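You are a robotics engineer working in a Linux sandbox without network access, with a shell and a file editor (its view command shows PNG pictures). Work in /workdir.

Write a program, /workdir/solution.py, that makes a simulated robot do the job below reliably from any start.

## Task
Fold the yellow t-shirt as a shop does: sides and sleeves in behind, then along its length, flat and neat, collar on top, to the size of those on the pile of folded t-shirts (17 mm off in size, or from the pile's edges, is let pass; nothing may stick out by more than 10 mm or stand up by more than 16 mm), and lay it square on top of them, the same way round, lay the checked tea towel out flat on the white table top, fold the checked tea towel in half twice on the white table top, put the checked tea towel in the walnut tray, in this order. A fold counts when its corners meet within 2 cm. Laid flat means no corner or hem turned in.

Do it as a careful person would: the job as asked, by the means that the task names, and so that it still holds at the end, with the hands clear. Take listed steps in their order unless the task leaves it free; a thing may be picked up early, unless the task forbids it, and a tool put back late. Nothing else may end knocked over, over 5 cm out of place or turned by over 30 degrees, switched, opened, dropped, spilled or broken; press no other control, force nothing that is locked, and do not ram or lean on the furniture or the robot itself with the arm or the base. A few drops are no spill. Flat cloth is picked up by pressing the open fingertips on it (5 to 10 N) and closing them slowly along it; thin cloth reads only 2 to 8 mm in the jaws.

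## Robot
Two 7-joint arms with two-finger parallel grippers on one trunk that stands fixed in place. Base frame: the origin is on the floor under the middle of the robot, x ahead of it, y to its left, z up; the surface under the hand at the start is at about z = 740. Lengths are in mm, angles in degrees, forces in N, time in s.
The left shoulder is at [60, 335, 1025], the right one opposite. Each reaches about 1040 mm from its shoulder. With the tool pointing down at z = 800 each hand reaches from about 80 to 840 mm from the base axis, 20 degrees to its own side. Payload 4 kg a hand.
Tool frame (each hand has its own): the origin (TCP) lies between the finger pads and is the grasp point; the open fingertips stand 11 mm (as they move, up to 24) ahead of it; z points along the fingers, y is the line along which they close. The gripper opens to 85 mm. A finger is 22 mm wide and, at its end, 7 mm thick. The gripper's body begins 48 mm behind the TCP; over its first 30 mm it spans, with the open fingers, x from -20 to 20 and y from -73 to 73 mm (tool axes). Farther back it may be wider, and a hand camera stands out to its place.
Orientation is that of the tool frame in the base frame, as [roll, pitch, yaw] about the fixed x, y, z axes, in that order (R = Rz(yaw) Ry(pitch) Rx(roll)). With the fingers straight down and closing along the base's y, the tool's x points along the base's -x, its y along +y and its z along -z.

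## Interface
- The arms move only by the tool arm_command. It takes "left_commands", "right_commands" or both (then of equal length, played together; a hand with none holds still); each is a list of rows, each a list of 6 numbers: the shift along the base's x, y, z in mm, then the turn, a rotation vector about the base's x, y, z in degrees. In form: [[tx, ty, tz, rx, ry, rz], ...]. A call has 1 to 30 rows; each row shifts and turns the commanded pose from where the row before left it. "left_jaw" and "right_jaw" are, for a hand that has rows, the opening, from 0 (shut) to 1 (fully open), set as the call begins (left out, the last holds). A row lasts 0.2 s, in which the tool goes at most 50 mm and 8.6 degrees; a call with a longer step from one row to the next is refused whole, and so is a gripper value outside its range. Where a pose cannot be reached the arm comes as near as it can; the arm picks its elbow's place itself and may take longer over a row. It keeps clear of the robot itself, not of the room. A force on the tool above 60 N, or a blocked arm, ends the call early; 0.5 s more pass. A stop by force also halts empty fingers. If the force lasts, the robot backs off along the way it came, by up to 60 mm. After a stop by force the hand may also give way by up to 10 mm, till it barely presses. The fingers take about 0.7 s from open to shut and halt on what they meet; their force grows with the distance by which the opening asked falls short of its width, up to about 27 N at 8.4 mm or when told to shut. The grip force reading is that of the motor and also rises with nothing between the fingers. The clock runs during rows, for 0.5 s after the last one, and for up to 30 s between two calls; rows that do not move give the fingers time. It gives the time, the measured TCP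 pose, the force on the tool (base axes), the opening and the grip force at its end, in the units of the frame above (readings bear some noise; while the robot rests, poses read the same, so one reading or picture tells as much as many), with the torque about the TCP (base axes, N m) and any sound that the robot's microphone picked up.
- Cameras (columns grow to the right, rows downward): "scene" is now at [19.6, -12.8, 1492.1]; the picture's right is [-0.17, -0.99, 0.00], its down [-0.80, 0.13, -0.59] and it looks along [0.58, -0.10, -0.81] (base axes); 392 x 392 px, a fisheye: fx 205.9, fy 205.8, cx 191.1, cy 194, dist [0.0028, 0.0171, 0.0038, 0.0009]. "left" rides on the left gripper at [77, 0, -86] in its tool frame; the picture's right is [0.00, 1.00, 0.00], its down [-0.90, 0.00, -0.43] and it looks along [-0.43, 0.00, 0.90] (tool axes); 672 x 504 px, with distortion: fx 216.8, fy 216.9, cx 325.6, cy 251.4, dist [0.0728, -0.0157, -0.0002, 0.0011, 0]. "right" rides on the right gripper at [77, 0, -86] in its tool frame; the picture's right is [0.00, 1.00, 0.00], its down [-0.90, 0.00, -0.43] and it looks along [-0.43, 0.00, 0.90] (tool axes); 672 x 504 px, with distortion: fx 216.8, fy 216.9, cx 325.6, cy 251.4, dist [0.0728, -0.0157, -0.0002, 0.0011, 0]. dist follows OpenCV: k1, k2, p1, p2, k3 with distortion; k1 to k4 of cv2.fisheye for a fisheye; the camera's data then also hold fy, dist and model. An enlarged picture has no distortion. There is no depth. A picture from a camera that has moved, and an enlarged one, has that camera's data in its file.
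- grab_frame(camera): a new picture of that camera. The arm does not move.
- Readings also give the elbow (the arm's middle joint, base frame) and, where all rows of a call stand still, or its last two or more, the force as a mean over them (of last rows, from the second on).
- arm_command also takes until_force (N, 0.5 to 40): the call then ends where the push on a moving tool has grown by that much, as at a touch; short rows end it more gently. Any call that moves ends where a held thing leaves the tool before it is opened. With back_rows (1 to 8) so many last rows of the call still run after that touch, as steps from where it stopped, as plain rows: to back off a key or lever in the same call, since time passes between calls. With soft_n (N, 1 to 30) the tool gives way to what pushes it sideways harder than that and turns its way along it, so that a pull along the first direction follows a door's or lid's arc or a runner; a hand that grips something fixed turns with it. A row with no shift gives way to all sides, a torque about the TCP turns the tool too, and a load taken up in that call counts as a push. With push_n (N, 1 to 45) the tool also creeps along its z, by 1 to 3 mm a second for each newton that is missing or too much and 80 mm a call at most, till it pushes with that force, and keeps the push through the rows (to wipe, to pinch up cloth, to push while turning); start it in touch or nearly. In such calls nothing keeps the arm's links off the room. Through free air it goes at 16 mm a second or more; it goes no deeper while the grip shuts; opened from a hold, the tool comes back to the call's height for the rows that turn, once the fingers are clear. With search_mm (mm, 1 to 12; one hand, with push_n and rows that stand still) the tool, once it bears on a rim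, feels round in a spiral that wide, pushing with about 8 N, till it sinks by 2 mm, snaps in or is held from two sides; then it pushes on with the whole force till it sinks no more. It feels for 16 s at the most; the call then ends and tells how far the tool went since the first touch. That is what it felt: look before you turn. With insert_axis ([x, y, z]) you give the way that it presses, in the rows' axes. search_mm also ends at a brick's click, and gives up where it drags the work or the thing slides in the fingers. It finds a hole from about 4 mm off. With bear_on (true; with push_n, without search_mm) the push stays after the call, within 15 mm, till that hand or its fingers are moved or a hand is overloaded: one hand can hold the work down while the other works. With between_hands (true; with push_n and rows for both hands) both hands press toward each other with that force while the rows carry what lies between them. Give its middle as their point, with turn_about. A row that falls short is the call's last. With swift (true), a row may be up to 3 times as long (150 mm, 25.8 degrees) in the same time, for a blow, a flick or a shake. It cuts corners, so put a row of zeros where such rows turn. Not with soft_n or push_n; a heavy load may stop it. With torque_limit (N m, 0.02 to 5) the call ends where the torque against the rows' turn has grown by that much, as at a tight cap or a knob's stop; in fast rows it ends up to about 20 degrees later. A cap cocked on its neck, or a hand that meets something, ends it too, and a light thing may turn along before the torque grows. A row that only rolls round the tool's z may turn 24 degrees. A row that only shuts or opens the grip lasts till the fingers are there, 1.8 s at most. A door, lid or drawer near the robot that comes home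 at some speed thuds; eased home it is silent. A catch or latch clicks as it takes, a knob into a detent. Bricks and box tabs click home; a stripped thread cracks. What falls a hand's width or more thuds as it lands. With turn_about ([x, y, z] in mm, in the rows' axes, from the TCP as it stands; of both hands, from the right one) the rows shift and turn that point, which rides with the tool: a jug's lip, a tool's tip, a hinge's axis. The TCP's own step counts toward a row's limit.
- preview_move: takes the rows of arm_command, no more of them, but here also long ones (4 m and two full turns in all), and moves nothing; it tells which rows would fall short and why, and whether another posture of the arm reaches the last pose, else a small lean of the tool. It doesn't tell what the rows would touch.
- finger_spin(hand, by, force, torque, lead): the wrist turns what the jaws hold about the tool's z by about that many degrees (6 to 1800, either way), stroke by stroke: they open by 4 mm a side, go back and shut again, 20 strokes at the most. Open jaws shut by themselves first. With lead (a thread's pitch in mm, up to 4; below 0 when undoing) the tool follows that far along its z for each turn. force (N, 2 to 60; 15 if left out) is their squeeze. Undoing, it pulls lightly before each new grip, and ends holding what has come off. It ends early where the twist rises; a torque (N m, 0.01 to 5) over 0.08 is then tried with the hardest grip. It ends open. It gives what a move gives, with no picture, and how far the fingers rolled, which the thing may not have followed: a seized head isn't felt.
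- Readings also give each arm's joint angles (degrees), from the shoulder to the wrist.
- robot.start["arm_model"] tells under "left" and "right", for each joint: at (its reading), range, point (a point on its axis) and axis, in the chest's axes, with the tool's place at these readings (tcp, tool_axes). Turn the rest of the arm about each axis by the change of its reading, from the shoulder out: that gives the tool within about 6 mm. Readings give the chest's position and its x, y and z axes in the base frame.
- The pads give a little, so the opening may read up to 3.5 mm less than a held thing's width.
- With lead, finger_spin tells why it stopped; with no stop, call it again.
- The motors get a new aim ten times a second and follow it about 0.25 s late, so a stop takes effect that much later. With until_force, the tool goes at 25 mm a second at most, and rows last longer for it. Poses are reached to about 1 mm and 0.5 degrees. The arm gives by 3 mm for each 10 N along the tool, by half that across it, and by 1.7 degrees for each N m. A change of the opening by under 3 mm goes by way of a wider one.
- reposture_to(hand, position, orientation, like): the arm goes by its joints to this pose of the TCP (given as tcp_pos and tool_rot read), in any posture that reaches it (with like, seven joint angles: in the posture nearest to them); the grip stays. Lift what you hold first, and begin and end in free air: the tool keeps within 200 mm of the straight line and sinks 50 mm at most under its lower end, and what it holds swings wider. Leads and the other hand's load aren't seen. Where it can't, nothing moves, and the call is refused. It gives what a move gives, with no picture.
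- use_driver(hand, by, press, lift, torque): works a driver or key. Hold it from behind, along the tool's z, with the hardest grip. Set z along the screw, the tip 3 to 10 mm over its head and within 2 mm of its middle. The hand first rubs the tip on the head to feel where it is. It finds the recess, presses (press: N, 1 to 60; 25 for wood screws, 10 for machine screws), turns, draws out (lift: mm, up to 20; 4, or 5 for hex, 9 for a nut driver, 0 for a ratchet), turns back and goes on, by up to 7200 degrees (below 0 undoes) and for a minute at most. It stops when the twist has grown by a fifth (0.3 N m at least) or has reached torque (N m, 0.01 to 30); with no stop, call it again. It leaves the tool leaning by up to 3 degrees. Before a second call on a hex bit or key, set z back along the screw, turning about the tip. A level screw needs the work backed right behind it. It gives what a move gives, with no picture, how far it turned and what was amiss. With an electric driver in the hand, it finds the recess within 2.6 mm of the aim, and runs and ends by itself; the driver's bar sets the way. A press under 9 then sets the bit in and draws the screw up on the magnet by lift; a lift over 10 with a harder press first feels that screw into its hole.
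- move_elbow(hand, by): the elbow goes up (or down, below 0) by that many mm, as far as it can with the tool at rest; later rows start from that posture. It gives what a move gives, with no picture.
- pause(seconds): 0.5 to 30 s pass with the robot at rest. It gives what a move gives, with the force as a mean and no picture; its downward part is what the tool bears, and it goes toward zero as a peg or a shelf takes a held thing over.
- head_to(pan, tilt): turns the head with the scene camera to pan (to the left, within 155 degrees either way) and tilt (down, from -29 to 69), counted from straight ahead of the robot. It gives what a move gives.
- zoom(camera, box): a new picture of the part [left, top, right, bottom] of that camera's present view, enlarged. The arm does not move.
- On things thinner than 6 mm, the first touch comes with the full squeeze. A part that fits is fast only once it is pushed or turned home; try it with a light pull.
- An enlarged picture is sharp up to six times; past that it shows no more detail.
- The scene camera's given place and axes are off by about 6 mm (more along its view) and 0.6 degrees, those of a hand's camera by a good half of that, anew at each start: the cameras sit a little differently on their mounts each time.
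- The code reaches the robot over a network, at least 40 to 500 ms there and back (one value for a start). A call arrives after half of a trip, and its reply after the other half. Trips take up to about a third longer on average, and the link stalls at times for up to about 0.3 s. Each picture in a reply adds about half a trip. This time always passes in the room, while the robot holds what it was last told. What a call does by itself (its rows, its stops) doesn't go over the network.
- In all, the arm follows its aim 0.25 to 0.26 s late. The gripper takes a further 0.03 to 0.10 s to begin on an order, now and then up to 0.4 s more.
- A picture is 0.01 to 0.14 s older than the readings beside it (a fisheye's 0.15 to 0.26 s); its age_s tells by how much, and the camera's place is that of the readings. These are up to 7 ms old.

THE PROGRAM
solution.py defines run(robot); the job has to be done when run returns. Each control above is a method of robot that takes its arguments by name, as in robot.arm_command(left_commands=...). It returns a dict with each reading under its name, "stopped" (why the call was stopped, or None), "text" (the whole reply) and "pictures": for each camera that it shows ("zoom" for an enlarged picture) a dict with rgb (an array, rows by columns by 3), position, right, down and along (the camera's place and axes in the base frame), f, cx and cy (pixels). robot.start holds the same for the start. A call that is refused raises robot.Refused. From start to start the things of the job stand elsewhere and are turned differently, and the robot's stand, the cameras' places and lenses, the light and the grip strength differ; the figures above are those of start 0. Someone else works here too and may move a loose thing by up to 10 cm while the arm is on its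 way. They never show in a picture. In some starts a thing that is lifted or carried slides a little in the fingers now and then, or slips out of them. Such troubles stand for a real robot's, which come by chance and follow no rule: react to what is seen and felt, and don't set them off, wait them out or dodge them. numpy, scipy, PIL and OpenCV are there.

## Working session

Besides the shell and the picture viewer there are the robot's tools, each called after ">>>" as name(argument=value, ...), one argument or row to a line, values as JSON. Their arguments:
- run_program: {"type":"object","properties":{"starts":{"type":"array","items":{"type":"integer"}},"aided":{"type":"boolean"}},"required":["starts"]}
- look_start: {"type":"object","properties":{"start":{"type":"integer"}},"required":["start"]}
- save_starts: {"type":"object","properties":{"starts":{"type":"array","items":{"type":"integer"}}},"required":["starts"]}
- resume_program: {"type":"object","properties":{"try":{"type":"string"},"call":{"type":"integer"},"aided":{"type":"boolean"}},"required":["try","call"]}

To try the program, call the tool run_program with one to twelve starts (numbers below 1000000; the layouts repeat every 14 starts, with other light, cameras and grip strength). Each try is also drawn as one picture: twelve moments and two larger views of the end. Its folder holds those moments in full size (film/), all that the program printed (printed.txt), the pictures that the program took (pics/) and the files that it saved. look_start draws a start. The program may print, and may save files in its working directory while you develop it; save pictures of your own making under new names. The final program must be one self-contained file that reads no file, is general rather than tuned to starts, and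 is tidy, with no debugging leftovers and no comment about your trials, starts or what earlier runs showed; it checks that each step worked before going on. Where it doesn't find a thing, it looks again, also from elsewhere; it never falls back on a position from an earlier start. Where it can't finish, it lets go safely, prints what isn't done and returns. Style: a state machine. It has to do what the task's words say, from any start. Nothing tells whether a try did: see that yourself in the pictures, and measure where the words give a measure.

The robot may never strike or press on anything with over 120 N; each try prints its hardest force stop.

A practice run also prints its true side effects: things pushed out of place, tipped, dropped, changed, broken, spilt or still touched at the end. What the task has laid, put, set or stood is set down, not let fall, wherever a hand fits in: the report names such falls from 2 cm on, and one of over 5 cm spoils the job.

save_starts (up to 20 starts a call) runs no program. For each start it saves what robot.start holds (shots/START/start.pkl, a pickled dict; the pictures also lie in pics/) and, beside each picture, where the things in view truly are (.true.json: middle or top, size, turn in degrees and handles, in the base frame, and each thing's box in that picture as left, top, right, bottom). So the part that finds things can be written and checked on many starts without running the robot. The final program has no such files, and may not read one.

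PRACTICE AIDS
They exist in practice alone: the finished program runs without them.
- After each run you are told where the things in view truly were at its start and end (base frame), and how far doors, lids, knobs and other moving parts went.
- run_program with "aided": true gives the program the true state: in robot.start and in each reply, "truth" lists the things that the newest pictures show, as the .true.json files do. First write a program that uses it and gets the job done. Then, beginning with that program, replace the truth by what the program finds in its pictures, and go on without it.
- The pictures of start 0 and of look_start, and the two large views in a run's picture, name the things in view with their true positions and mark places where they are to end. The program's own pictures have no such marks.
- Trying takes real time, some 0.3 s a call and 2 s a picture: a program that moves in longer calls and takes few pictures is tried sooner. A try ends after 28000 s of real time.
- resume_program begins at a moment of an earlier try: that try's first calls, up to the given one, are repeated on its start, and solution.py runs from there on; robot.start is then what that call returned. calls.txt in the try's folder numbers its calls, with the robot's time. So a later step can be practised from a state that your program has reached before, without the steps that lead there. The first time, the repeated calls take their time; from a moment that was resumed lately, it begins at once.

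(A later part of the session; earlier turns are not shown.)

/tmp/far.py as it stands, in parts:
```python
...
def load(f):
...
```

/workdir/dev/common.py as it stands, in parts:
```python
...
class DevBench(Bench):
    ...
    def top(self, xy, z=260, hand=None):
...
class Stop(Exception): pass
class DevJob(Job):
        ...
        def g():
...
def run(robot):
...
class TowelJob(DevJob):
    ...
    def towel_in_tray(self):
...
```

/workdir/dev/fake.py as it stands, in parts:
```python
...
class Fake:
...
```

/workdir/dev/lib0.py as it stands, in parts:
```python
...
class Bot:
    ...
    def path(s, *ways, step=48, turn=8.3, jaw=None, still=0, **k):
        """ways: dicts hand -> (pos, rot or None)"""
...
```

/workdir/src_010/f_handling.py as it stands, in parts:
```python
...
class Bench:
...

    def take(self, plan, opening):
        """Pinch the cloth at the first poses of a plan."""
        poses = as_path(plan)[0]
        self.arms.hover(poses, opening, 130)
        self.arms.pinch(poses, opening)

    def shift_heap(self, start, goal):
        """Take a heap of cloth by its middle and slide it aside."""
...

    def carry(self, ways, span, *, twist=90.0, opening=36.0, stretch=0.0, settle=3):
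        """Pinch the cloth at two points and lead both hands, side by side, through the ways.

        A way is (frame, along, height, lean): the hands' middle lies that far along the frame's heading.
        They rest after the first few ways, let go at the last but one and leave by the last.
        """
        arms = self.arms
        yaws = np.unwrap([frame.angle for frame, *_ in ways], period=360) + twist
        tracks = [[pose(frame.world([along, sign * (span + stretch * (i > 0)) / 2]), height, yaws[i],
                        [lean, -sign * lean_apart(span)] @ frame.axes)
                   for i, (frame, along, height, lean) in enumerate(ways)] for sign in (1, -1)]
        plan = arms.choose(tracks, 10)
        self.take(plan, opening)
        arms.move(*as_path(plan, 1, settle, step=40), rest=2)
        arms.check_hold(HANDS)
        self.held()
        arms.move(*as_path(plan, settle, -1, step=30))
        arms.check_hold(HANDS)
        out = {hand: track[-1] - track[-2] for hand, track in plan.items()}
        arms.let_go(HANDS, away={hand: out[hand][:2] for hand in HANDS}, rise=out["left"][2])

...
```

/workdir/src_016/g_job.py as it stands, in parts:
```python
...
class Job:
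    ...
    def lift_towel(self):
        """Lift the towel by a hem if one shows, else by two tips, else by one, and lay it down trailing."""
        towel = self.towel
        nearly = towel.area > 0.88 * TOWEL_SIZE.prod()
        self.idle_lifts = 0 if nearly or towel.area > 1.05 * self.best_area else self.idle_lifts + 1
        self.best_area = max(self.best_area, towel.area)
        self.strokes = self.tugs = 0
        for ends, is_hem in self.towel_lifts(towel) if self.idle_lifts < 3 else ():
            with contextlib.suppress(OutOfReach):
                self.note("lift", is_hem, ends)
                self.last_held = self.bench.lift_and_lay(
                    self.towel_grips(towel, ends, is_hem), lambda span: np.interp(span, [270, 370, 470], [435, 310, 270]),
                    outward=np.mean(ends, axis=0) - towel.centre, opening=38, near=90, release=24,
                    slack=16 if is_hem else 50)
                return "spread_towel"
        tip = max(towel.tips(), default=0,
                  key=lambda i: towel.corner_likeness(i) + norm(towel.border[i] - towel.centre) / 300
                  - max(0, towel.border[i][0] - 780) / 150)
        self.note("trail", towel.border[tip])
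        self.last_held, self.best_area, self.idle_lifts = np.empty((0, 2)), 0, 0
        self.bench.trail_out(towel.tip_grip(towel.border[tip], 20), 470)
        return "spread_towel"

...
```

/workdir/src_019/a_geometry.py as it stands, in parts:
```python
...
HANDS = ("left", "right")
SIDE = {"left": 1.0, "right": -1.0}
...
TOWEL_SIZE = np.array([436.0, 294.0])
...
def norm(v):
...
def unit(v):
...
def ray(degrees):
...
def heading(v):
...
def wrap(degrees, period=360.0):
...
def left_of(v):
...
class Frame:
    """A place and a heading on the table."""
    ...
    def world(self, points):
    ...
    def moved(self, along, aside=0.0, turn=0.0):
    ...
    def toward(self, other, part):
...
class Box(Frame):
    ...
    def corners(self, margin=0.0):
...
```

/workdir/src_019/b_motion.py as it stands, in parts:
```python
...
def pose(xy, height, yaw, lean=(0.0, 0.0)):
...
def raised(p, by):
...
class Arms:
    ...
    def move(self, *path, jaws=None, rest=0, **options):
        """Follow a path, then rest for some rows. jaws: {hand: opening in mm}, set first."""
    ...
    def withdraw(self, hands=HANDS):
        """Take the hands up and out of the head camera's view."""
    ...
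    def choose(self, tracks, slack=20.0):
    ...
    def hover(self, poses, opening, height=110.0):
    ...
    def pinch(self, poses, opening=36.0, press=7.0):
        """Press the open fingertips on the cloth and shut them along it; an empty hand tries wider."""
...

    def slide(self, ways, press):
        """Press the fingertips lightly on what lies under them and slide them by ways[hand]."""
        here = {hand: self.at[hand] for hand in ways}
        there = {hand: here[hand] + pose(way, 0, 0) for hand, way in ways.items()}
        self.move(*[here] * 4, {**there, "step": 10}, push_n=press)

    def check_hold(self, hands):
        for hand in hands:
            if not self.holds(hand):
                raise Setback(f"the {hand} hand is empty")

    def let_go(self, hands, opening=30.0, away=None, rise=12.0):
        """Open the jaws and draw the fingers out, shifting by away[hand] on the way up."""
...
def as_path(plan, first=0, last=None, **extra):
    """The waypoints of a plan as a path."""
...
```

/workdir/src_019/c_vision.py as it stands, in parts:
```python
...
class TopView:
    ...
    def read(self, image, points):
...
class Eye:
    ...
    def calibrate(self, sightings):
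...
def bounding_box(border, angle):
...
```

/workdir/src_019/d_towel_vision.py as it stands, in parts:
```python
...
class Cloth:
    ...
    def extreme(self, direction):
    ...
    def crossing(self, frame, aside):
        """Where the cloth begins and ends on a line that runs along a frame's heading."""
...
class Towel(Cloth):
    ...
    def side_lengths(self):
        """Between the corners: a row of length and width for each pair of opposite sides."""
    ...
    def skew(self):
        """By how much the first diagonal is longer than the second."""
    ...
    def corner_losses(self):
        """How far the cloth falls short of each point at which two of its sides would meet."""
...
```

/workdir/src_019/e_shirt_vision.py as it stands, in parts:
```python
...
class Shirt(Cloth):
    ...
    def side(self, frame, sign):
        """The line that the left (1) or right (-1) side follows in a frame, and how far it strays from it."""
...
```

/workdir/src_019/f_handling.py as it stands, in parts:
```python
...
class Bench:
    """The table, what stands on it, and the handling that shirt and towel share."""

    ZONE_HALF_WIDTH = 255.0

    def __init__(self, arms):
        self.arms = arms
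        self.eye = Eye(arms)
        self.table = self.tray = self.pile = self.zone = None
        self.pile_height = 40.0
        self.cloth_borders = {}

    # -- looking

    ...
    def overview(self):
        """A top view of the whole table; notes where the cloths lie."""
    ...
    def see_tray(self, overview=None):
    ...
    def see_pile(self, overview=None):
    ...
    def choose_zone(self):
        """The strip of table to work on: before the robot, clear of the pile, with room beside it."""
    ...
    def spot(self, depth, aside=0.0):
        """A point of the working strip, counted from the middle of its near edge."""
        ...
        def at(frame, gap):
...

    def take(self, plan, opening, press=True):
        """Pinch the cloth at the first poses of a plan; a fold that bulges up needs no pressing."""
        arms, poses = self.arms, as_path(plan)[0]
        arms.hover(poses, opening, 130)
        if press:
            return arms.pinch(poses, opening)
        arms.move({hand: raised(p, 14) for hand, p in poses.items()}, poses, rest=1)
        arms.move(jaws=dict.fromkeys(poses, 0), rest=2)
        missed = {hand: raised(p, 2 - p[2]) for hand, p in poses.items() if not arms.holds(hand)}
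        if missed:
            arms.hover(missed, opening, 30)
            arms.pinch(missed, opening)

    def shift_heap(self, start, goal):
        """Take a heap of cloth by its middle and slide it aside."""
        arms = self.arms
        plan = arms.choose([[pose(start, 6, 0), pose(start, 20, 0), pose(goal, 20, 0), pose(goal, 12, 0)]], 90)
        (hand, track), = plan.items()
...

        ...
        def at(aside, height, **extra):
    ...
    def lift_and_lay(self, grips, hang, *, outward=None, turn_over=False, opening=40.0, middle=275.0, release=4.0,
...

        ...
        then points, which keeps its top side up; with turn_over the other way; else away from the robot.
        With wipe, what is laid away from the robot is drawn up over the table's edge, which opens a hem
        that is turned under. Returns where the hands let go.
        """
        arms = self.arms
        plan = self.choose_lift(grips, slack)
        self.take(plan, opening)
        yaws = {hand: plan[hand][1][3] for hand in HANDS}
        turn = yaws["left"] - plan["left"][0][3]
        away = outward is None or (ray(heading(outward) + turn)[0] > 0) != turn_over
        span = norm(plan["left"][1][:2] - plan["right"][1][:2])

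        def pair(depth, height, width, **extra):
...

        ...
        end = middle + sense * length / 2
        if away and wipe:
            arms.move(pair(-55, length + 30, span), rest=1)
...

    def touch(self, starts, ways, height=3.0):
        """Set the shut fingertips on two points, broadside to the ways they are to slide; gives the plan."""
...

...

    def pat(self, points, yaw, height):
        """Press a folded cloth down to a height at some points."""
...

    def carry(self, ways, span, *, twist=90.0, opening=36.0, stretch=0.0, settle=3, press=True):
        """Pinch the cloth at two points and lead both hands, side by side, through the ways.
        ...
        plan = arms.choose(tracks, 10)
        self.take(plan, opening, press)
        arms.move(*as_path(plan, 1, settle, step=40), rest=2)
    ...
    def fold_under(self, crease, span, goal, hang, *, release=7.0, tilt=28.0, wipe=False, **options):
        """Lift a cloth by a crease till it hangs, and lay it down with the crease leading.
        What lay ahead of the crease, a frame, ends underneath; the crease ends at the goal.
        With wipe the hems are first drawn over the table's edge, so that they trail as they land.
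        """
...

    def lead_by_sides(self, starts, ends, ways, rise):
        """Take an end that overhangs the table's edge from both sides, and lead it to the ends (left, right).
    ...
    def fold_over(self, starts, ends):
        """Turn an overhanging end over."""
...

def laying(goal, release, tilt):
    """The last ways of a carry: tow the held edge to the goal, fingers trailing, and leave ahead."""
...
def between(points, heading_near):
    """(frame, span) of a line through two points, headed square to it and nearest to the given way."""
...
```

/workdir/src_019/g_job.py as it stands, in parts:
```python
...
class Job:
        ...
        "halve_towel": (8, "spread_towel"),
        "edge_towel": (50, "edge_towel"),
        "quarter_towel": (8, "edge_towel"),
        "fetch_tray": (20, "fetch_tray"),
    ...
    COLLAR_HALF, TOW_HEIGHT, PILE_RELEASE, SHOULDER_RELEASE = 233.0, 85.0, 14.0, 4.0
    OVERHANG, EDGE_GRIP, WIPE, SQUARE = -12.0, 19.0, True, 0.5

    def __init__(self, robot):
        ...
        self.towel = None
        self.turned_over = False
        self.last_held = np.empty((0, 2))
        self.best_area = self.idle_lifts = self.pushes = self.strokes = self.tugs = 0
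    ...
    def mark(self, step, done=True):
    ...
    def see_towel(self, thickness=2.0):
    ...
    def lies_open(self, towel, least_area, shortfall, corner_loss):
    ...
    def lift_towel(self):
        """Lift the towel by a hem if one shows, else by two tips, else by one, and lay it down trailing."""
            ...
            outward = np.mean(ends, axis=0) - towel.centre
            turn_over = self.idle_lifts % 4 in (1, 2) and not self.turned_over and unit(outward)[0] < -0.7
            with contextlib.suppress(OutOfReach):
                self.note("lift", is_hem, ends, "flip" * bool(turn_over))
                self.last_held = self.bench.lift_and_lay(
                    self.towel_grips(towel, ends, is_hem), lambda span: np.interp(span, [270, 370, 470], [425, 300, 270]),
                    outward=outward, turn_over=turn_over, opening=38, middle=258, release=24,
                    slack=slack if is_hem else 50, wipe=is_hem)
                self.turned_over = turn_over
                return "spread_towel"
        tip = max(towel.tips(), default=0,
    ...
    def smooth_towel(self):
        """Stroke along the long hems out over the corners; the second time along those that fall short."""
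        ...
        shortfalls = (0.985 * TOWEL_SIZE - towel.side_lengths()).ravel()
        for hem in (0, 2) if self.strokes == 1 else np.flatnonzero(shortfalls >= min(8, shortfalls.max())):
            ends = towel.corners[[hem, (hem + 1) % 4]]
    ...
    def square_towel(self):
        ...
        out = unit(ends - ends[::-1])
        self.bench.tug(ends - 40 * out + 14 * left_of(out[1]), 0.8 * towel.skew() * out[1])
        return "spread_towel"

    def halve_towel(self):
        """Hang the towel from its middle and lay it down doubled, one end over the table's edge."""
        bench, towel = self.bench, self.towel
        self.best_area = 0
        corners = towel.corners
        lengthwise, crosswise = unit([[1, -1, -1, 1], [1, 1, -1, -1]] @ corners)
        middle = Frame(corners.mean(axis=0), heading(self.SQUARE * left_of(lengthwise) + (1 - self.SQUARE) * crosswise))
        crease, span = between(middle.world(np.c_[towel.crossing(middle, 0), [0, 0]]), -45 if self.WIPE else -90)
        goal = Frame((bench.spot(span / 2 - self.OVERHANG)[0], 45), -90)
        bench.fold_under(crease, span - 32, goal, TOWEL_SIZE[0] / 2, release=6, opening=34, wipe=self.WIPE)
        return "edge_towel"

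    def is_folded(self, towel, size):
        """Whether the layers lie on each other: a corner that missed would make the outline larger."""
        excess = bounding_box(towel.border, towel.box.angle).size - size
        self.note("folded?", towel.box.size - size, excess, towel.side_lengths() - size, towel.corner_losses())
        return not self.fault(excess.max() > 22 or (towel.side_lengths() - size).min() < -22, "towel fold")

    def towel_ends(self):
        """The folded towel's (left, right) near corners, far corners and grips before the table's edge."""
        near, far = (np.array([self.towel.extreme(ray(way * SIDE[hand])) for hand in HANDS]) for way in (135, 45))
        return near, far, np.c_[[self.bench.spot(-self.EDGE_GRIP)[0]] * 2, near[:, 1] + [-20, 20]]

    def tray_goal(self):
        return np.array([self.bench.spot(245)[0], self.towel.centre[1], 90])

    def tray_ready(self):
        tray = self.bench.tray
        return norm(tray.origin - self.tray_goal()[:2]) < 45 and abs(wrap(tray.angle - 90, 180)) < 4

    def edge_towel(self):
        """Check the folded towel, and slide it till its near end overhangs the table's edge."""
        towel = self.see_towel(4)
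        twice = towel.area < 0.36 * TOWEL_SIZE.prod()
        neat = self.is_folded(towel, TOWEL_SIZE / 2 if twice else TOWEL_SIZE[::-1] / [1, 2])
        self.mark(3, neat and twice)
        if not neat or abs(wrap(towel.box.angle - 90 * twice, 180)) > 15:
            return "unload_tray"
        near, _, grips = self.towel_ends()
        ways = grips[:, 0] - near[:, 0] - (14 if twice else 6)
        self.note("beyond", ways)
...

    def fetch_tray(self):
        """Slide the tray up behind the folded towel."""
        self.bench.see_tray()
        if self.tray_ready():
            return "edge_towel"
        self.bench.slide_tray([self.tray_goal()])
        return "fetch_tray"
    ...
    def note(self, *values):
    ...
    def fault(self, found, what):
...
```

```bash
cd /workdir
python3 - <<'E'
import re
p='/workdir/src/f_handling.py'; s=open(p).read()
def rep(a,b):
    global s
    assert s.count(a)==1,(s.count(a),a)
    s=s.replace(a,b)
a=s.index('    def take(self'); b=s.index('    def shift_heap')
s=s[:a]+'''    def take(self, plan, opening):
        """Pinch the cloth at the first poses of a plan."""
        poses = as_path(plan)[0]
        self.arms.hover(poses, opening, 130)
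        self.arms.pinch(poses, opening)

'''+s[b:]
rep('''        With wipe, what is laid away from the robot is drawn up over the table's edge, which opens a hem
        that is turned under. Returns where the hands let go.''','''        With wipe it is always laid away from the robot, drawn up over the table's edge, so that no hem
        lands on its end. Returns where the hands let go, and whether it was turned over.''')
rep('''        away = outward is None or (ray(heading(outward) + turn)[0] > 0) != turn_over
''','''        points_away = outward is None or ray(heading(outward) + turn)[0] > 0
        away = wipe or points_away != turn_over
''')
a=s.index('        if away and wipe:'); b=s.index('    def touch(')
s=s[:a]+'''        sweep = wipe and not points_away
        release = self.FLIP[0] if sweep else release
        if wipe:
            arms.move(pair(-55, length + 30, span), rest=1)
            begin = [pair(-55, 85, span), pair(70, 65, span, step=36)]
        else:
            arms.move(pair(end - sense * (length + 90), length + 30, span), rest=3)
            begin = [pair(end - sense * (length - 20), length - 45, span, step=36)]
        arms.move(*begin, pair(end - sense * 70, release + 40, span), pair(end, release, span, step=25))
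        arms.check_hold(HANDS)
        ends = np.array([arms.at[hand][:2] for hand in HANDS])
        ahead, rise, opening = (self.FLIP[1], 0, self.FLIP[2]) if sweep else (10, 12, 28 + 0.7 * release)
        arms.let_go(HANDS, opening, {hand: np.array([ahead * sense, 8 * SIDE[hand]]) for hand in HANDS}, rise)
        return ends, away != points_away

'''+s[b:]
rep('''    ZONE_HALF_WIDTH = 255.0
''','''    ZONE_HALF_WIDTH = 255.0
    FLIP = (5, 45, 20)
''')
a=s.index('    def touch('); b=s.index('    def pat(')
s=s[:a]+'''    def touch(self, tracks, slack):
        """Set the shut fingertips on the first poses of two tracks; gives the plan."""
        plan = self.arms.choose(tracks, slack)
        self.arms.move(*({hand: raised(track[0], by) for hand, track in plan.items()} for by in (90, 14, 0)),
                       jaws=dict.fromkeys(HANDS, 0))
        return plan

    def stroke_out(self, starts, ways, press=2.0):
        """Stroke a cloth outward from two points, each hand in turn holding it down for the other."""
        arms = self.arms
        plan = self.touch(strokes(starts, ways), 30)
        for hand, other in (HANDS, HANDS[::-1]):
            start, end = plan[hand]
            arms.slide({hand: plan[hand], other: plan[other][[0, 0]]}, press)
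            if hand == HANDS[0]:
                arms.move({hand: raised(end, 28)}, {hand: raised(start, 28)}, {hand: start, "step": 15})
        arms.move({hand: raised(arms.at[hand], 90) for hand in HANDS})

    def tug(self, tracks, press=2.0):
        """Press on two points of a cloth and draw them along the table."""
        arms = self.arms
        arms.slide(self.touch(tracks, 60), press)
        arms.move({hand: raised(arms.at[hand], 90) for hand in HANDS})

'''+s[b:]
rep('stretch=0.0, settle=3, press=True):','stretch=0.0, settle=3):')
rep('self.take(plan, opening, press)','self.take(plan, opening)')
a=s.index("        With wipe the hems are first drawn"); b=s.index('    def lead_by_sides')
s=s[:a]+'''        With wipe it is drawn up over the table's edge, so that no hem lands on its end.
        """
        aloft = crease.moved(-0.3 * hang)
        start = Frame((self.spot(-55)[0], goal.origin[1]), 0) if wipe else goal.moved(-hang - 30)
        ways = [(crease, 0, 2, 0)] + [(aloft.toward(start, part), 0, hang + 25, 0) for part in (0, 1 / 3, 2 / 3, 1)]
        landing = [(start, 0, 75, 0), (start, 110, 58, 0)] if wipe else [(goal, 25 - hang, hang - 35, 0)]
        self.carry(ways + landing + laying(goal, release, tilt), span, settle=len(ways), **options)

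'''+s[b:]
rep('''def laying(goal''','''def strokes(starts, ways, height=3.0):
    """Tracks for fingertips that slide broadside from two points."""
    return [[pose(point, height, heading(way) + 90) for point in (start, start + way)]
            for start, way in zip(starts, np.broadcast_to(ways, (2, 2)))]


def laying(goal''')
open(p,'w').write(s)

p='/workdir/src/b_motion.py'; s=open(p).read()
a=s.index('    def slide(self'); b=s.index('    def check_hold')
s=s[:a]+'''    def slide(self, plan, press):
        """Press the fingertips lightly on what lies under them and shift them as the plan's tracks do."""
        tracks = {hand: self.at[hand] + track - track[0] for hand, track in plan.items()}
        self.move(*as_path(tracks, 0, 1) * 4, *as_path(tracks, 1, step=10), push_n=press)

'''+s[b:]
open(p,'w').write(s)

p='/workdir/src/g_job.py'; s=open(p).read()
rep('''        "edge_towel": (50, "edge_towel"),
        "quarter_towel": (8, "edge_towel"),''','''        "check_fold": (40, "check_fold"),
        "edge_towel": (50, "check_fold"),
        "quarter_towel": (8, "check_fold"),''')
rep('''    OVERHANG, EDGE_GRIP, WIPE, SQUARE = -12.0, 19.0, True, 0.5
''','''    EDGE_GRIP = 19.0
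''')
rep('''        self.turned_over = False
''','''        self.turned_over = self.quartered = False
''')
rep('''            turn_over = self.idle_lifts % 4 in (1, 2) and not self.turned_over and unit(outward)[0] < -0.7
''','')
rep('''self.note("lift", is_hem, ends, "flip" * bool(turn_over))
                self.last_held = self''','''self.note("lift", is_hem, ends)
                self.last_held, self.turned_over = self''')
rep('outward=outward, turn_over=turn_over, opening=38','outward=outward, opening=38')
rep('''                self.turned_over = turn_over
''','''                self.note("flipped", bool(self.turned_over))
''')
rep('''        for hem in (0, 2) if self.strokes == 1 else np''','''        first = int(self.turned_over and abs(towel.box.axes[0, 0]) < 0.7)
        for hem in (first, first + 2) if self.strokes == 1 else np''')
rep('self.bench.tug(ends - 40 * out + 14 * left_of(out[1]), 0.8 * towel.skew() * out[1])','self.bench.tug(strokes(ends - 40 * out + 14 * left_of(out[1]), 0.8 * towel.skew() * out[1]), 3)')
a=s.index('    def halve_towel'); b=s.index('    def fetch_tray')
s=s[:a]+'''    def halve_towel(self):
        """Hang the towel from its middle and draw it onto the table doubled."""
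        bench, towel = self.bench, self.towel
        self.best_area = 0
        lengthwise, crosswise = unit([[1, -1, -1, 1], [1, 1, -1, -1]] @ towel.corners)
        middle = Frame(towel.corners.mean(axis=0), heading(left_of(lengthwise) + crosswise))
        crease, span = between(middle.world(np.c_[towel.crossing(middle, 0), [0, 0]]), 0)
        goal = Frame(bench.spot(50 + TOWEL_SIZE[0] / 2), 0)
        bench.fold_under(crease, span - 32, goal, TOWEL_SIZE[0] / 2, release=6, opening=34, wipe=True)
        return "check_fold"

    def folded_size(self):
        """How deep and how wide the folded towel is when it lies ready at the table's edge."""
        return TOWEL_SIZE[::-1] / [1 + self.quartered, 2]

    def slide_towel(self, depth):
        """Slide the folded towel till it lies square to the table's edge with its near end at that depth.

        Returns False if it lies so already. The near end may droop, so it is reckoned from the far one.
        """
        box, size = self.towel.box, self.folded_size() - 2
        angle = 30 + wrap(box.angle + 90 * self.quartered - 30, 180)
        here = Frame(box.origin, angle).moved((box.size[int(self.quartered)] - size[0]) / 2)
        goal = Frame((self.bench.spot(depth + size[0] / 2)[0], here.origin[1]), 0)
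        self.note("beyond", goal.origin[0] - here.origin[0], angle * 10)
        if abs(angle) < 1.7 and norm(goal.origin - here.origin) < 4.5:
            return False
        points = (size / 2 - [52, 26]) * np.array([[1 if angle > 45 else -1, 1], [-1, -1]])
        frames = [here.toward(goal, part) for part in np.linspace(0, 1, 2 + round(abs(angle) / 15))]
        self.bench.tug([[pose(frame.world(point), 5 + 3 * self.quartered, frame.angle + 90) for frame in frames]
                        for point in points])
        return True

    def check_fold(self):
        """See that the layers lie on each other: a corner that missed would make the outline larger."""
        towel = self.see_towel(4)
        self.quartered = bool(towel.area < 0.36 * TOWEL_SIZE.prod())
        size = np.sort(self.folded_size())[::-1]
        excess = bounding_box(towel.border, towel.box.angle).size - size
        self.note("folded?", towel.box.size - size, excess, towel.side_lengths() - size, towel.corner_losses())
        if self.fault(excess.max() > 22 or (towel.side_lengths() - size).min() < -22, "towel fold"):
            return "unload_tray"
        self.mark(3, self.quartered)
        if abs(wrap(towel.box.angle + 90 * self.quartered, 180)) > 15:
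            self.slide_towel(20)
            return "check_fold"
        return "edge_towel"

    def towel_ends(self):
        """The folded towel's (left, right) near corners, far corners and grips before the table's edge."""
        near, far = (np.array([self.towel.extreme(ray(way * SIDE[hand])) for hand in HANDS]) for way in (135, 45))
        return near, far, np.c_[[self.bench.spot(-self.EDGE_GRIP)[0]] * 2, near[:, 1] + [-20, 20]]

    def tray_goal(self):
        return np.array([self.bench.spot(245)[0], self.towel.centre[1], 90])

    def tray_ready(self):
        tray = self.bench.tray
        return norm(tray.origin - self.tray_goal()[:2]) < 45 and abs(wrap(tray.angle - 90, 180)) < 4

    def edge_towel(self):
        """Slide the folded towel till its near end overhangs the table's edge."""
        if self.slide_towel(-32 if self.quartered else -21):
            self.see_towel(4)
            return "edge_towel"
        if not self.quartered:
            return "quarter_towel"
        return "load_tray" if self.tray_ready() else "fetch_tray"

    def quarter_towel(self):
        """Turn the overhanging end over onto the far one, corners onto corners."""
        near, far, grips = self.towel_ends()
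        far_end = self.towel.box.origin[0] + self.towel.box.size[0] / 2
        to_end = grips[:, 0] - (far_end - TOWEL_SIZE[1] + 2)
        self.bench.fold_over(grips, np.c_[far_end - to_end - 1, grips[:, 1] + far[0, 1] - near[0, 1] + [0, 2]])
        return "check_fold"

'''+s[b:]
rep('''        if self.tray_ready():
            return "edge_towel"
        self.bench.slide_tray''','''        if self.tray_ready():
            return "check_fold"
        self.bench.slide_tray''')
open(p,'w').write(s)
E
sed -n '/def towel_ends/,/def tray_goal/p' src/g_job.py
```

```text
    def towel_ends(self):
        """The folded towel's (left, right) near corners, far corners and grips before the table's edge."""
        near, far = (np.array([self.towel.extreme(ray(way * SIDE[hand])) for hand in HANDS]) for way in (135, 45))
        return near, far, np.c_[[self.bench.spot(-self.EDGE_GRIP)[0]] * 2, near[:, 1] + [-20, 20]]

    def tray_goal(self):
```

```bash
cd /workdir; sed -i 's/tracks = {hand: self.at\[hand\] + track - track\[0\] for hand/tracks = {hand: self.at[hand] + (track - track[0]) * [1, 1, 0, 1, 0, 0] for hand/' src/b_motion.py
cat > dev/e11.py <<'E'
class J(TowelJob):
    LENIENT = ('packet', 'towel in the tray', 'towel fold'); REAL_LIMIT = 1200
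    def quick(self):
        b = self.bench; b.state = 'q'; self.arms.withdraw(); b.calibrate(); v = b.overview(); b.pile_height = 42
        self.tray_home = b.see_tray(v); self.pile_home = b.see_pile(v); b.choose_zone()
    def check_towel(self):
        r = super().check_towel(); self.bench.top(self.bench.tray.origin, 170); raise Stop("end")
    def spread_towel(self): raise Stop('spread')
    def towel_lifts(self, t, nearly):
        return [(min((t.corners[[s, (s + 1) % 4]] for s in range(4)), key=lambda e: e[:, 0].sum()), True)]
    def peek(self): self.bench.state = 'spread_towel'; self.see_towel()
def exp(robot):
    j = J(robot); j.quick(); j.peek()
    j.lift_towel(); j.peek(); j.smooth_towel(); j.peek()
    if not j.lies_open(j.towel, 0.95, 20, 11): j.smooth_towel(); j.peek()
    j.run('halve_towel'); j.towel_in_tray()
E
./build.sh dev/common.py dev/e11.py; cat dev/fake.py; cat > /tmp/hv.py <<'E'
import sys, os, time, types, numpy as np
sys.path.insert(0, '/workdir/dev'); sys.path.insert(0, '/tmp'); from fake import Fake; from far import g, load
Box = g['Box']; D = g['DevBench']; D.held = D.top = D.dump = lambda *a: None
out = []; fw = g['Arms'].first_workable
def first(s, plans): out.append('%.0f/%d' % (min([c for c, _ in plans] or [-1]), len(plans))); return fw(s, plans)
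g['Arms'].first_workable = first
j = g['Job'](g['Spy'](Fake(67))); b = j.bench; b.table = Box((697, 0), 0, (690, 1190)); b.state = 'x'
def towel(c, a, size):
    box = Box(c, a, size); t = g['Towel'].__new__(g['Towel']); t.box = box; t.corners = box.corners(); t.border = g['resample'](t.corners, 2); t.centre = box.origin; return t
def attempt(f):
    j.arms.withdraw()
    try: f()
    except g['Setback'] as e: out[-1] += '!'
for y0 in (-20, 30, 100, 170):
    b.zone = Box((697, y0), 0, (690, 510)); out.clear()
    for x, a in ((600, 0), (570, 12), (620, -12), (575, 88), (610, 92), (640, 80), (600, 100)):
        j.towel = towel((x, y0 + 10), a, (436, 294)); attempt(j.halve_towel)
    out.append('turn'); j.quartered = False; j.towel = towel((511, y0), 90, (292, 214)); attempt(lambda: j.slide_towel(20))
    j.towel = towel((518, y0), 2, (292, 214)); attempt(lambda: j.slide_towel(-21))
    j.towel = towel((477, y0), 0, (292, 214)); attempt(j.quarter_towel)
    j.quartered = True; j.towel = towel((550, y0), 91, (215, 144)); attempt(lambda: j.slide_towel(-32))
    print(y0, *out)
v, T, d = load('011_start67/v07'); j.towel = g['Towel'](v, g['towel_mask'](v, T), T); j.towel_lifts = lambda t, n: g['J'].towel_lifts(j, t, n); out.clear()
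attempt(j.lift_towel); attempt(j.smooth_towel); attempt(j.square_towel); print(out, j.turned_over, j.towel.box.origin, j.towel.box.angle)
E
python3 /tmp/hv.py
```

```text
2062 solution.py
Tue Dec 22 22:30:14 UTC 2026
import pickle, json, numpy as np, sys, os
from scipy.spatial.transform import Rotation as R
class Fake:
    class Refused(Exception): pass
    def __init__(s, n):
        s.start = pickle.load(open(f'/workdir/shots/{n%14}/start.pkl','rb')); s.r = dict(s.start); s.t = 0
        s.start['truth'] = sum([json.load(open(f'/workdir/shots/{n%14}/pics/000_{c}.true.json'))['things'] for c in ('scene','left','right')], [])
    def _o(s): return dict(s.r, pictures={}, time_s=s.t)
    def arm_command(s, **k):
        for h in ('left','right'):
            rows = k.get(h+'_commands', []); assert len(rows) <= 30
            for r in rows:
                m = 3 if k.get('swift') else 1
                assert np.linalg.norm(r[:3]) <= 50*m and np.linalg.norm(r[3:]) <= 8.6*m, r
                s.r[h+'_tcp_pos'] = list(np.add(s.r[h+'_tcp_pos'], r[:3]))
                s.r[h+'_tool_rot'] = list((R.from_rotvec(r[3:],degrees=True)*R.from_euler('xyz',s.r[h+'_tool_rot'],degrees=True)).as_euler('xyz',degrees=True))
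            if h+'_jaw' in k: s.r[h+'_gripper_width'] = max(3, 85*k[h+'_jaw']); s.r[h+'_finger_force'] = 27*(k[h+'_jaw']==0)
        s.t += 0.7 + 0.2*max(len(k.get(h+'_commands', [])) for h in ('left','right'))
        return s._o()
    def reposture_to(s, hand, position, orientation, like):
        s.r[hand+'_tcp_pos'] = position; s.r[hand+'_tool_rot'] = orientation; s.r[hand+'_joint angles'] = like; return s._o()
    def head_to(s, **k): return s._o()
    def pause(s, **k): return s._o()
    def preview_move(s, **k): return dict(text='ok', stopped=None, pictures={})
    def grab_frame(s, camera): return dict(text='ok', stopped=None, pictures={camera: s.start['pictures'][camera]})
    def zoom(s, camera, box): return dict(text='ok', stopped=None, pictures={'zoom': s.start['pictures'][camera]})
if __name__ == '__main__':
    for n in map(int, sys.argv[1:]):
        d = f'/tmp/fake_start{n}'; os.system(f'rm -rf {d}; mkdir {d}'); os.chdir(d)
        g = {'__name__': 'sol'}; exec(compile(open('/workdir/solution.py').read(), '/workdir/solution.py', 'exec'), g); f = Fake(n); g['run'](f); print(n, 'sim', f.t)
-20 27/785 27/785 27/785 59/249 69/236 58/279 50/410 turn 9/766 30/448 32/446
30 26/773 26/773 26/773 57/319 70/158 63/278 47/354 turn 13/765 30/448 32/447
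100 25/723 25/748 25/723 70/314 84/29 86/181 58/229 turn 20/744 33/449 33/425
170 27/702 28/717 27/702 94/169 -1/0! 140/25 80/71 turn 25/741 33/438 33/437
['8/900', '34/666', '39/1156', '51/271'] True [591.65533539 196.75307792] 3.4264176821279744
```

```bash
cd /workdir; python3 - <<'E'
p='/workdir/src/g_job.py'; s=open(p).read()
a='''between(middle.world(np.c_[towel.crossing(middle, 0), [0, 0]]), 0)'''
assert a in s
s=s.replace(a,'''between(middle.world(np.c_[towel.crossing(middle, 0), [0, 0]]), -30 * np.sign(middle.origin[1]))''')
open(p,'w').write(s)
E
./build.sh dev/common.py dev/e11.py; python3 /tmp/hv.py
```

```text
2062 solution.py
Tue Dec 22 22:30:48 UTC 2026
-20 27/785 27/785 27/785 59/249 77/117 58/279 118/3 turn 9/766 30/448 32/446
30 26/773 26/773 26/773 75/103 70/158 -1/0! 47/354 turn 13/765 30/448 32/447
100 25/723 25/748 25/723 98/13 84/29 -1/0! 58/229 turn 20/744 33/449 33/425
170 27/702 28/717 27/702 -1/0! -1/0! -1/0! 80/71 turn 25/741 33/438 33/437
['8/900', '34/666', '39/1156', '51/271'] True [591.65533539 196.75307792] 3.4264176821279744
```

>>> resume_program(
  try="011_start67",
  call=111,
  aided=true,
)

```text
start 67: the program ran to its end; ended at 478 s after 161 calls; force stops 0; side effects: none; picture: runs/020_start67/film.png
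truly, at the start (base frame, mm): yellow t-shirt middle [773.0, 509.0, 773.0], its own corners (two of the hem, then the upper outer ends) [[725.0, 428.0, 742.0], [695.0, 602.0, 745.0], [765.0, 577.0, 741.0], [777.0, 488.0, 741.0]], the middle of its top edge [787.0, 575.0, 742.0], 18% lying open; checked tea towel middle [486.0, 433.0, 760.0], its own corners [[441.0, 463.0, 741.0], [382.0, 403.0, 765.0], [561.0, 391.0, 741.0], [590.0, 528.0, 741.0]], 23% lying open; white table top top [699.0, 110.0, 740.0], turned 90.0 degrees; linen tray top [739.0, -219.0, 746.0], turned 90.0 degrees; folded blue t-shirt middle [475.0, -215.0, 771.0], turned 2.0 degrees; folded green t-shirt middle [481.0, -204.0, 750.0], turned 0.0 degrees
truly, at the end (base frame, mm): yellow t-shirt middle [773.0, 509.0, 773.0], its own corners (two of the hem, then the upper outer ends) [[716.0, 428.0, 742.0], [695.0, 602.0, 745.0], [765.0, 577.0, 741.0], [777.0, 488.0, 741.0]], the middle of its top edge [787.0, 575.0, 742.0], 19% lying open; checked tea towel middle [578.0, 168.0, 752.0], its own corners [[611.0, 299.0, 752.0], [654.0, 276.0, 747.0], [625.0, 278.0, 748.0], [608.0, 172.0, 750.0]], 27% lying open; white table top top [699.0, 110.0, 740.0], turned 90.0 degrees; linen tray top [597.0, 171.0, 746.0], turned 90.0 degrees; walnut tray middle [597.0, 171.0, 755.0], turned 90.0 degrees; folded blue t-shirt middle [475.0, -215.0, 771.0], turned 2.0 degrees; folded green t-shirt middle [481.0, -204.0, 750.0], turned 0.0 degrees
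<run_path>.Stop: end
```

```bash
cd /workdir; grep -E "^(RES|NOTE|SETB|FAULT|STATE)" runs/020_start67/log.txt | cut -c1-170; python3 mont.py 6 310 runs/020_start67/v*.jpg
```

```text
RES spread_ p1 c19 0.99 top 7 sides [2, 2, 1, -4] z [6, 5, 6, 5] D -11 vis 97 [-6, -2, -8, -7] [0, 0, 1, -2] D -15
STATE lift_towel call 19 sim 196.6 real 39
NOTE lift True [[367, 333], [391, 42]]
NOTE flipped True
RES spread_ p2 c43 0.9 top 36 sides [-32, -112, 1, -68] z [34, 3, 1, 8] D 50 vis 90 [-64, -1, -37, -21] [12, 3, 8, 11] D -25
STATE smooth_towel call 43 sim 244.2 real 223
NOTE stroke 0
NOTE stroke 2
RES spread_ p3 c62 0.89 top 30 sides [-42, -79, 1, -20] z [30, 19, 1, 5] D 55 vis 89 [-42, -5, 1, -39] [1, 4, 6, -17] D -34
STATE smooth_towel call 62 sim 283.4 real 348
NOTE stroke 0
NOTE stroke 3
RES spread_ p4 c81 0.9 top 33 sides [-27, -61, -4, -62] z [10, 33, 1, 6] D -7 vis 88 [-36, -8, -44, -6] [-17, 8, 6, 0] D 23
STATE halve_towel call 81 sim 323.6 real 504
STATE check_fold call 92 sim 348.7 real 624
RES check_f p6 c96 0.52 top 21 [-35, 24, -5] [-5, 21, -5] x [398, 431] z [1, 1, 6, 6]
NOTE folded? [5, 2] [19, 17] [[-7, 11], [-4, -8]] [5, 23, 1, -10]
NOTE beyond -4 848
STATE check_fold call 100 sim 366.2 real 678
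RES check_f p7 c103 0.52 top 18 [21, 36, -5] [20, 7, -4] x [354, 375] z [1, 1, 5, 6]
NOTE folded? [8, -3] [23, 13] [[-10, 10], [-1, -16]] [6, 19, -1, -1]
FAULT towel fold
STATE edge_towel call 103 sim 369.8 real 687
NOTE beyond -42 -1
RES edge_to p8 c110 0.51 top 18 [20, 36, 8] [22, 7, -4] x [318, 338] z [-11, 1, 5, -19]
STATE edge_towel call 110 sim 382.1 real 722
NOTE beyond -1 -1
STATE quarter_towel call 110 sim 382.1 real 722
STATE check_fold call 118 sim 401.3 real 795
RES check_f p10 c121 0.26 top 38 rel [[32, 29, 11], [34, 24, 1], [12, 17, 5], [-80, -69, 14]] MAX 149 mean [586, 254]
NOTE folded? [6, -14] [18, -3] [[-3, -7], [4, -9]] [-2, -1, -1, -2]
STATE edge_towel call 121 sim 406.9 real 806
NOTE beyond -153 7
RES edge_to p11 c128 0.26 top 26 rel [[30, 30, 11], [38, 24, 1], [14, 16, 5], [-82, -70, 7]] MAX 152 mean [434, 254]
STATE edge_towel call 128 sim 422.1 real 864
NOTE beyond -1 -11
STATE fetch_tray call 128 sim 422.1 real 864
STATE fetch_tray call 138 sim 435.6 real 889
STATE check_fold call 142 sim 440.4 real 898
RES check_f p12 c144 0.26 top 26 rel [[30, 30, 11], [38, 24, 1], [14, 16, 5], [-82, -70, 7]] MAX 152 mean [434, 254]
NOTE folded? [9, -8] [12, -1] [[-20, -8], [10, -13]] [14, 5, 0, 2]
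STATE edge_towel call 144 sim 440.4 real 901
NOTE beyond -2 -8
STATE load_tray call 144 sim 440.4 real 901
STATE check_towel call 154 sim 470.2 real 1059
NOTE in tray? -7 [18, 10]
FAULT towel in the tray
RES check_t p15 c159 0.27 top 37 rel [[-14, 43, 12], [30, 20, 7], [0, 22, 8], [-16, -84, 10]] MAX 127 mean [624, 256]
```

View /workdir/viz/m.jpg

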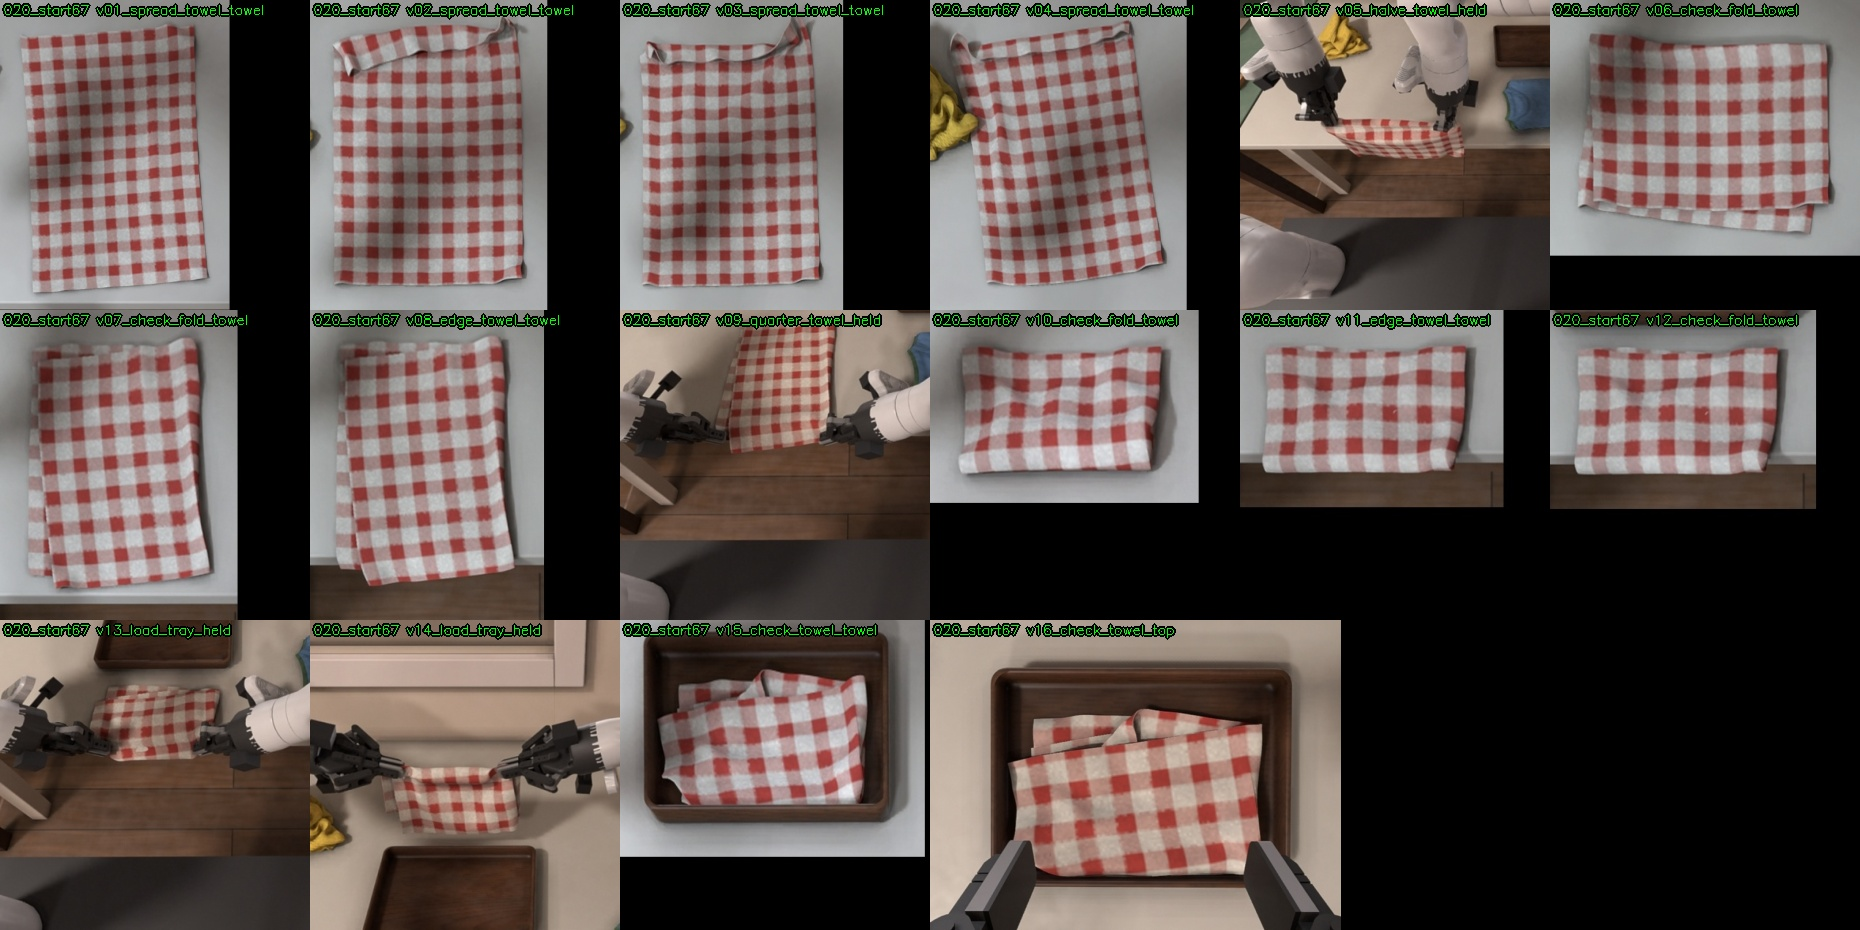

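```bash
cd /workdir; for s in 140 141 142 143 144 145 146 147 149; do grep -E "^(RES spread.*sides|NOTE stroke|SPAN|STATE squ|STATE halve)" runs/019_start$s/log.txt | awk -v s=$s '/STATE halve/{exit} /SPAN/{a="L"$2} /stroke/{a=a"S"$3} /squ/{a="SQ"} /^RES/{$1="";$2="";$4=""; gsub(", ",","); print s,a,$0; a=""}' | sed 's/  */ /g; s/ sides//' | cut -c1-125; done; for r in 012 013 014 015 017 018 020; do echo $r $(awk '/STATE quarter|PIC/{if(w)last=w} /jaw.: 0.0, .right_jaw.: 0.0\}/{getline a; getline b; if (a ~ /\[3[0-4][0-9]\./) {match(a,/w[0-9.]+ g[0-9]+/); x=substr(a,RSTART,RLENGTH); match(b,/w[0-9.]+ g[0-9]+/); print x, substr(b,RSTART,RLENGTH), "|"}}' runs/${r}_start67/log.txt); done
```

```text
140 L223 p16 0.98 top 15 [-34,-14,1,-5] z [1,1,7,1] D 16 vis 96 [-16,-31,-12,-2] [4,8,18,-4] D -6
140 S0S2 p17 0.97 top 7 [-5,-3,-5,-12] z [1,1,7,1] D -2 vis 96 [-21,-10,-3,-7] [3,2,5,-3] D -4
140 S0 p18 0.98 top 7 [-3,-10,-1,-4] z [1,1,7,1] D 2 vis 95 [-12,-9,-10,-3] [0,-4,8,-4] D -4
141 L383 p18 0.96 top 15 [-7,-6,-18,-19] z [1,11,14,1] D -5 vis 95 [-10,-10,-30,-27] [17,12,8,-5] D -1
141 S0S2 p19 0.95 top 14 [-4,-22,-6,-18] z [1,8,14,1] D 20 vis 93 [-19,-8,-28,-15] [6,3,9,0] D 18
141 SQ p20 0.97 top 14 [-5,-13,-5,-18] z [1,8,14,1] D 2 vis 95 [-13,-8,-29,-13] [9,5,8,2] D 2
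141 S2S3 p21 0.96 top 13 [-6,-6,-5,-26] z [1,8,13,1] D 22 vis 94 [-7,-6,-39,-13] [12,3,5,2] D 20
141 SQ p22 0.97 top 14 [-3,-6,-6,-23] z [1,8,14,1] D 7 vis 96 [-7,-1,-34,-13] [12,4,2,1] D 5
141 L245 p23 0.97 top 13 [-17,-13,-3,-11] z [1,1,13,1] D 4 vis 95 [-27,-17,-22,-9] [11,10,10,0] D 3
141 S0S2 p24 0.97 top 10 [-9,-9,-2,-14] z [1,1,10,1] D 3 vis 95 [-22,-12,-23,-8] [10,1,7,3] D 2
141 S0S2 p25 0.97 top 11 [-8,-8,-4,-11] z [1,1,11,1] D 0 vis 95 [-17,-14,-21,-10] [9,0,6,5] D -5
141 L371 p26 0.99 top 11 [-8,-12,0,-6] z [1,1,4,1] D 0 vis 96 [-17,-7,-19,-5] [-1,8,5,4] D -2
141 S0S2 p27 0.98 top 8 [-2,-7,1,0] z [1,1,8,1] D -1 vis 97 [-9,-8,-9,-7] [2,0,3,4] D -3
142 L223 p17 0.96 top 25 [-12,-21,-14,-2] z [3,25,1,3] D 37 vis 95 [3,-25,-18,-24] [-2,4,19,3] D -22
142 S0S2 p18 0.97 top 22 [-5,-13,-10,-11] z [2,22,1,2] D 15 vis 95 [-18,-13,-15,-18] [15,3,-2,6] D -17
142 SQ p19 0.98 top 22 [-5,-13,-5,-12] z [2,22,1,2] D 11 vis 96 [-18,-12,-11,-20] [16,4,-4,5] D -10
142 S0S3 p20 0.99 top 25 [-11,-15,-2,-12] z [1,25,1,2] D 16 vis 95 [-37,-11,-12,-3] [21,4,-2,-1] D -18
142 SQ p21 0.98 top 24 [-10,-14,-1,-9] z [1,24,1,2] D 12 vis 96 [-38,-9,-8,-5] [21,2,-1,1] D -12
142 L221 p22 0.9 top 30 [-14,-36,1,-43] z [1,2,1,2] D 29 vis 88 [-39,-2,-53,-17] [3,8,1,4] D -21
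142 L239 p23 0.96 top 14 [-3,-8,-29,-4] z [1,7,1,1] D -3 vis 95 [-2,-8,-1,-41] [0,3,5,1] D -2
142 S0S2 p24 0.97 top 7 [-4,-2,-5,-16] z [1,5,1,2] D -10 vis 95 [-21,-9,-6,-10] [-2,5,3,3] D 9
142 S0 p25 0.97 top 9 [-2,-8,-8,-10] z [1,9,1,1] D -15 vis 96 [-12,-8,-14,-16] [1,7,4,1] D 14
142 SQ p26 0.97 top 7 [-3,-7,-7,-13] z [2,7,1,2] D -5 vis 95 [-18,-8,-12,-13] [-1,7,3,3] D 4
143 L376 p18 0.97 top 16 [-5,-7,-4,-24] z [1,2,1,1] D 0 vis 96 [-29,-7,-11,-17] [14,10,-3,9] D -1
143 S0S2 p19 0.97 top 10 [-8,-3,0,-6] z [1,1,1,1] D 0 vis 97 [-11,-2,-8,-14] [2,3,-2,7] D -1
144 L369 p17 0.96 top 20 [-7,-16,-12,-8] z [7,1,1,1] D -5 vis 95 [-11,-9,-35,-1] [10,6,4,-5] D 7
144 S0S2 p18 0.98 top 7 [-2,-9,1,-8] z [5,1,1,1] D 0 vis 96 [-12,-8,-15,-3] [3,3,0,-2] D 0
145 L388 p17 0.97 top 13 [-2,-15,-15,-18] z [2,1,1,12] D 7 vis 96 [-19,-9,-22,-11] [-4,9,15,4] D 7
145 S0S2 p18 0.98 top 13 [-5,-6,-3,-5] z [2,1,1,13] D 4 vis 97 [-9,2,-7,-12] [-3,3,2,2] D 5
146 L355 p19 0.94 top 19 [-20,-6,-10,-65] z [1,11,3,4] D -49 vis 94 [-48,-11,-20,-21] [26,-2,-1,21] D -21
146 L236 p20 0.96 top 16 [-5,-12,-8,-18] z [1,14,1,1] D 11 vis 94 [-18,-12,-24,-14] [7,4,5,6] D 8
146 S0S2 p21 0.97 top 12 [-5,-9,1,-14] z [1,7,1,1] D 6 vis 96 [-14,-12,-18,-4] [4,0,4,4] D 7
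147 L223 p17 0.97 top 14 [-7,-5,-24,-9] z [1,1,4,1] D 19 vis 96 [-12,-25,1,-13] [1,9,-1,6] D 1
147 S0S2 p18 0.96 top 8 [-1,-10,-8,-7] z [1,1,4,1] D 4 vis 95 [-15,-16,-5,-8] [0,0,-3,7] D 3
147 S0S1 p19 0.96 top 9 [-4,-8,-7,-15] z [1,1,4,1] D 12 vis 94 [-14,-14,-14,-10] [-2,3,-1,6] D -4
147 L384 p20 0.95 top 14 [-6,0,-13,-21] z [1,1,4,1] D 11 vis 94 [-5,-13,-30,-11] [3,8,-1,2] D -7
147 S0S2 p21 0.98 top 6 [1,-6,-3,-3] z [1,1,4,1] D 11 vis 97 [-10,-11,-10,-7] [-1,1,5,6] D -8
149 L353 p17 0.96 top 19 [-6,-7,-15,-27] z [12,1,4,4] D 17 vis 95 [-30,-18,-15,-20] [4,14,2,16] D 16
149 S0S2 p18 0.99 top 13 [-7,-8,-2,-10] z [6,1,4,11] D 0 vis 97 [-9,-9,-15,-14] [-1,5,1,13] D 2
149 S2S3 p19 0.98 top 11 [-7,-19,-2,-7] z [5,1,5,11] D 4 vis 96 [-6,-9,-24,-16] [5,5,0,5] D 3
149 L376 p20 1.0 top 14 [-6,-7,-4,-11] z [1,1,5,3] D -7 vis 97 [-14,-10,-12,-17] [6,3,4,9] D -7
149 S0S2 p21 1.0 top 8 [-4,-6,-1,-3] z [1,1,4,2] D -7 vis 97 [-7,-4,-9,-13] [2,2,2,5] D -6
012 w11.4 g29 w2.4 g30 |
013 w0.0 g24 w0.0 g23 |
014 w2.5 g30 w2.4 g30 |
015 w2.1 g30 w3.2 g30 |
017 w2.5 g30 w2.9 g30 | w5.0 g30 w4.9 g30 |
018 w2.5 g30 w2.3 g30 | w4.4 g27 w3.4 g30 |
020 w1.4 g30 w2.5 g30 | w4.2 g29 w3.6 g30 |
```

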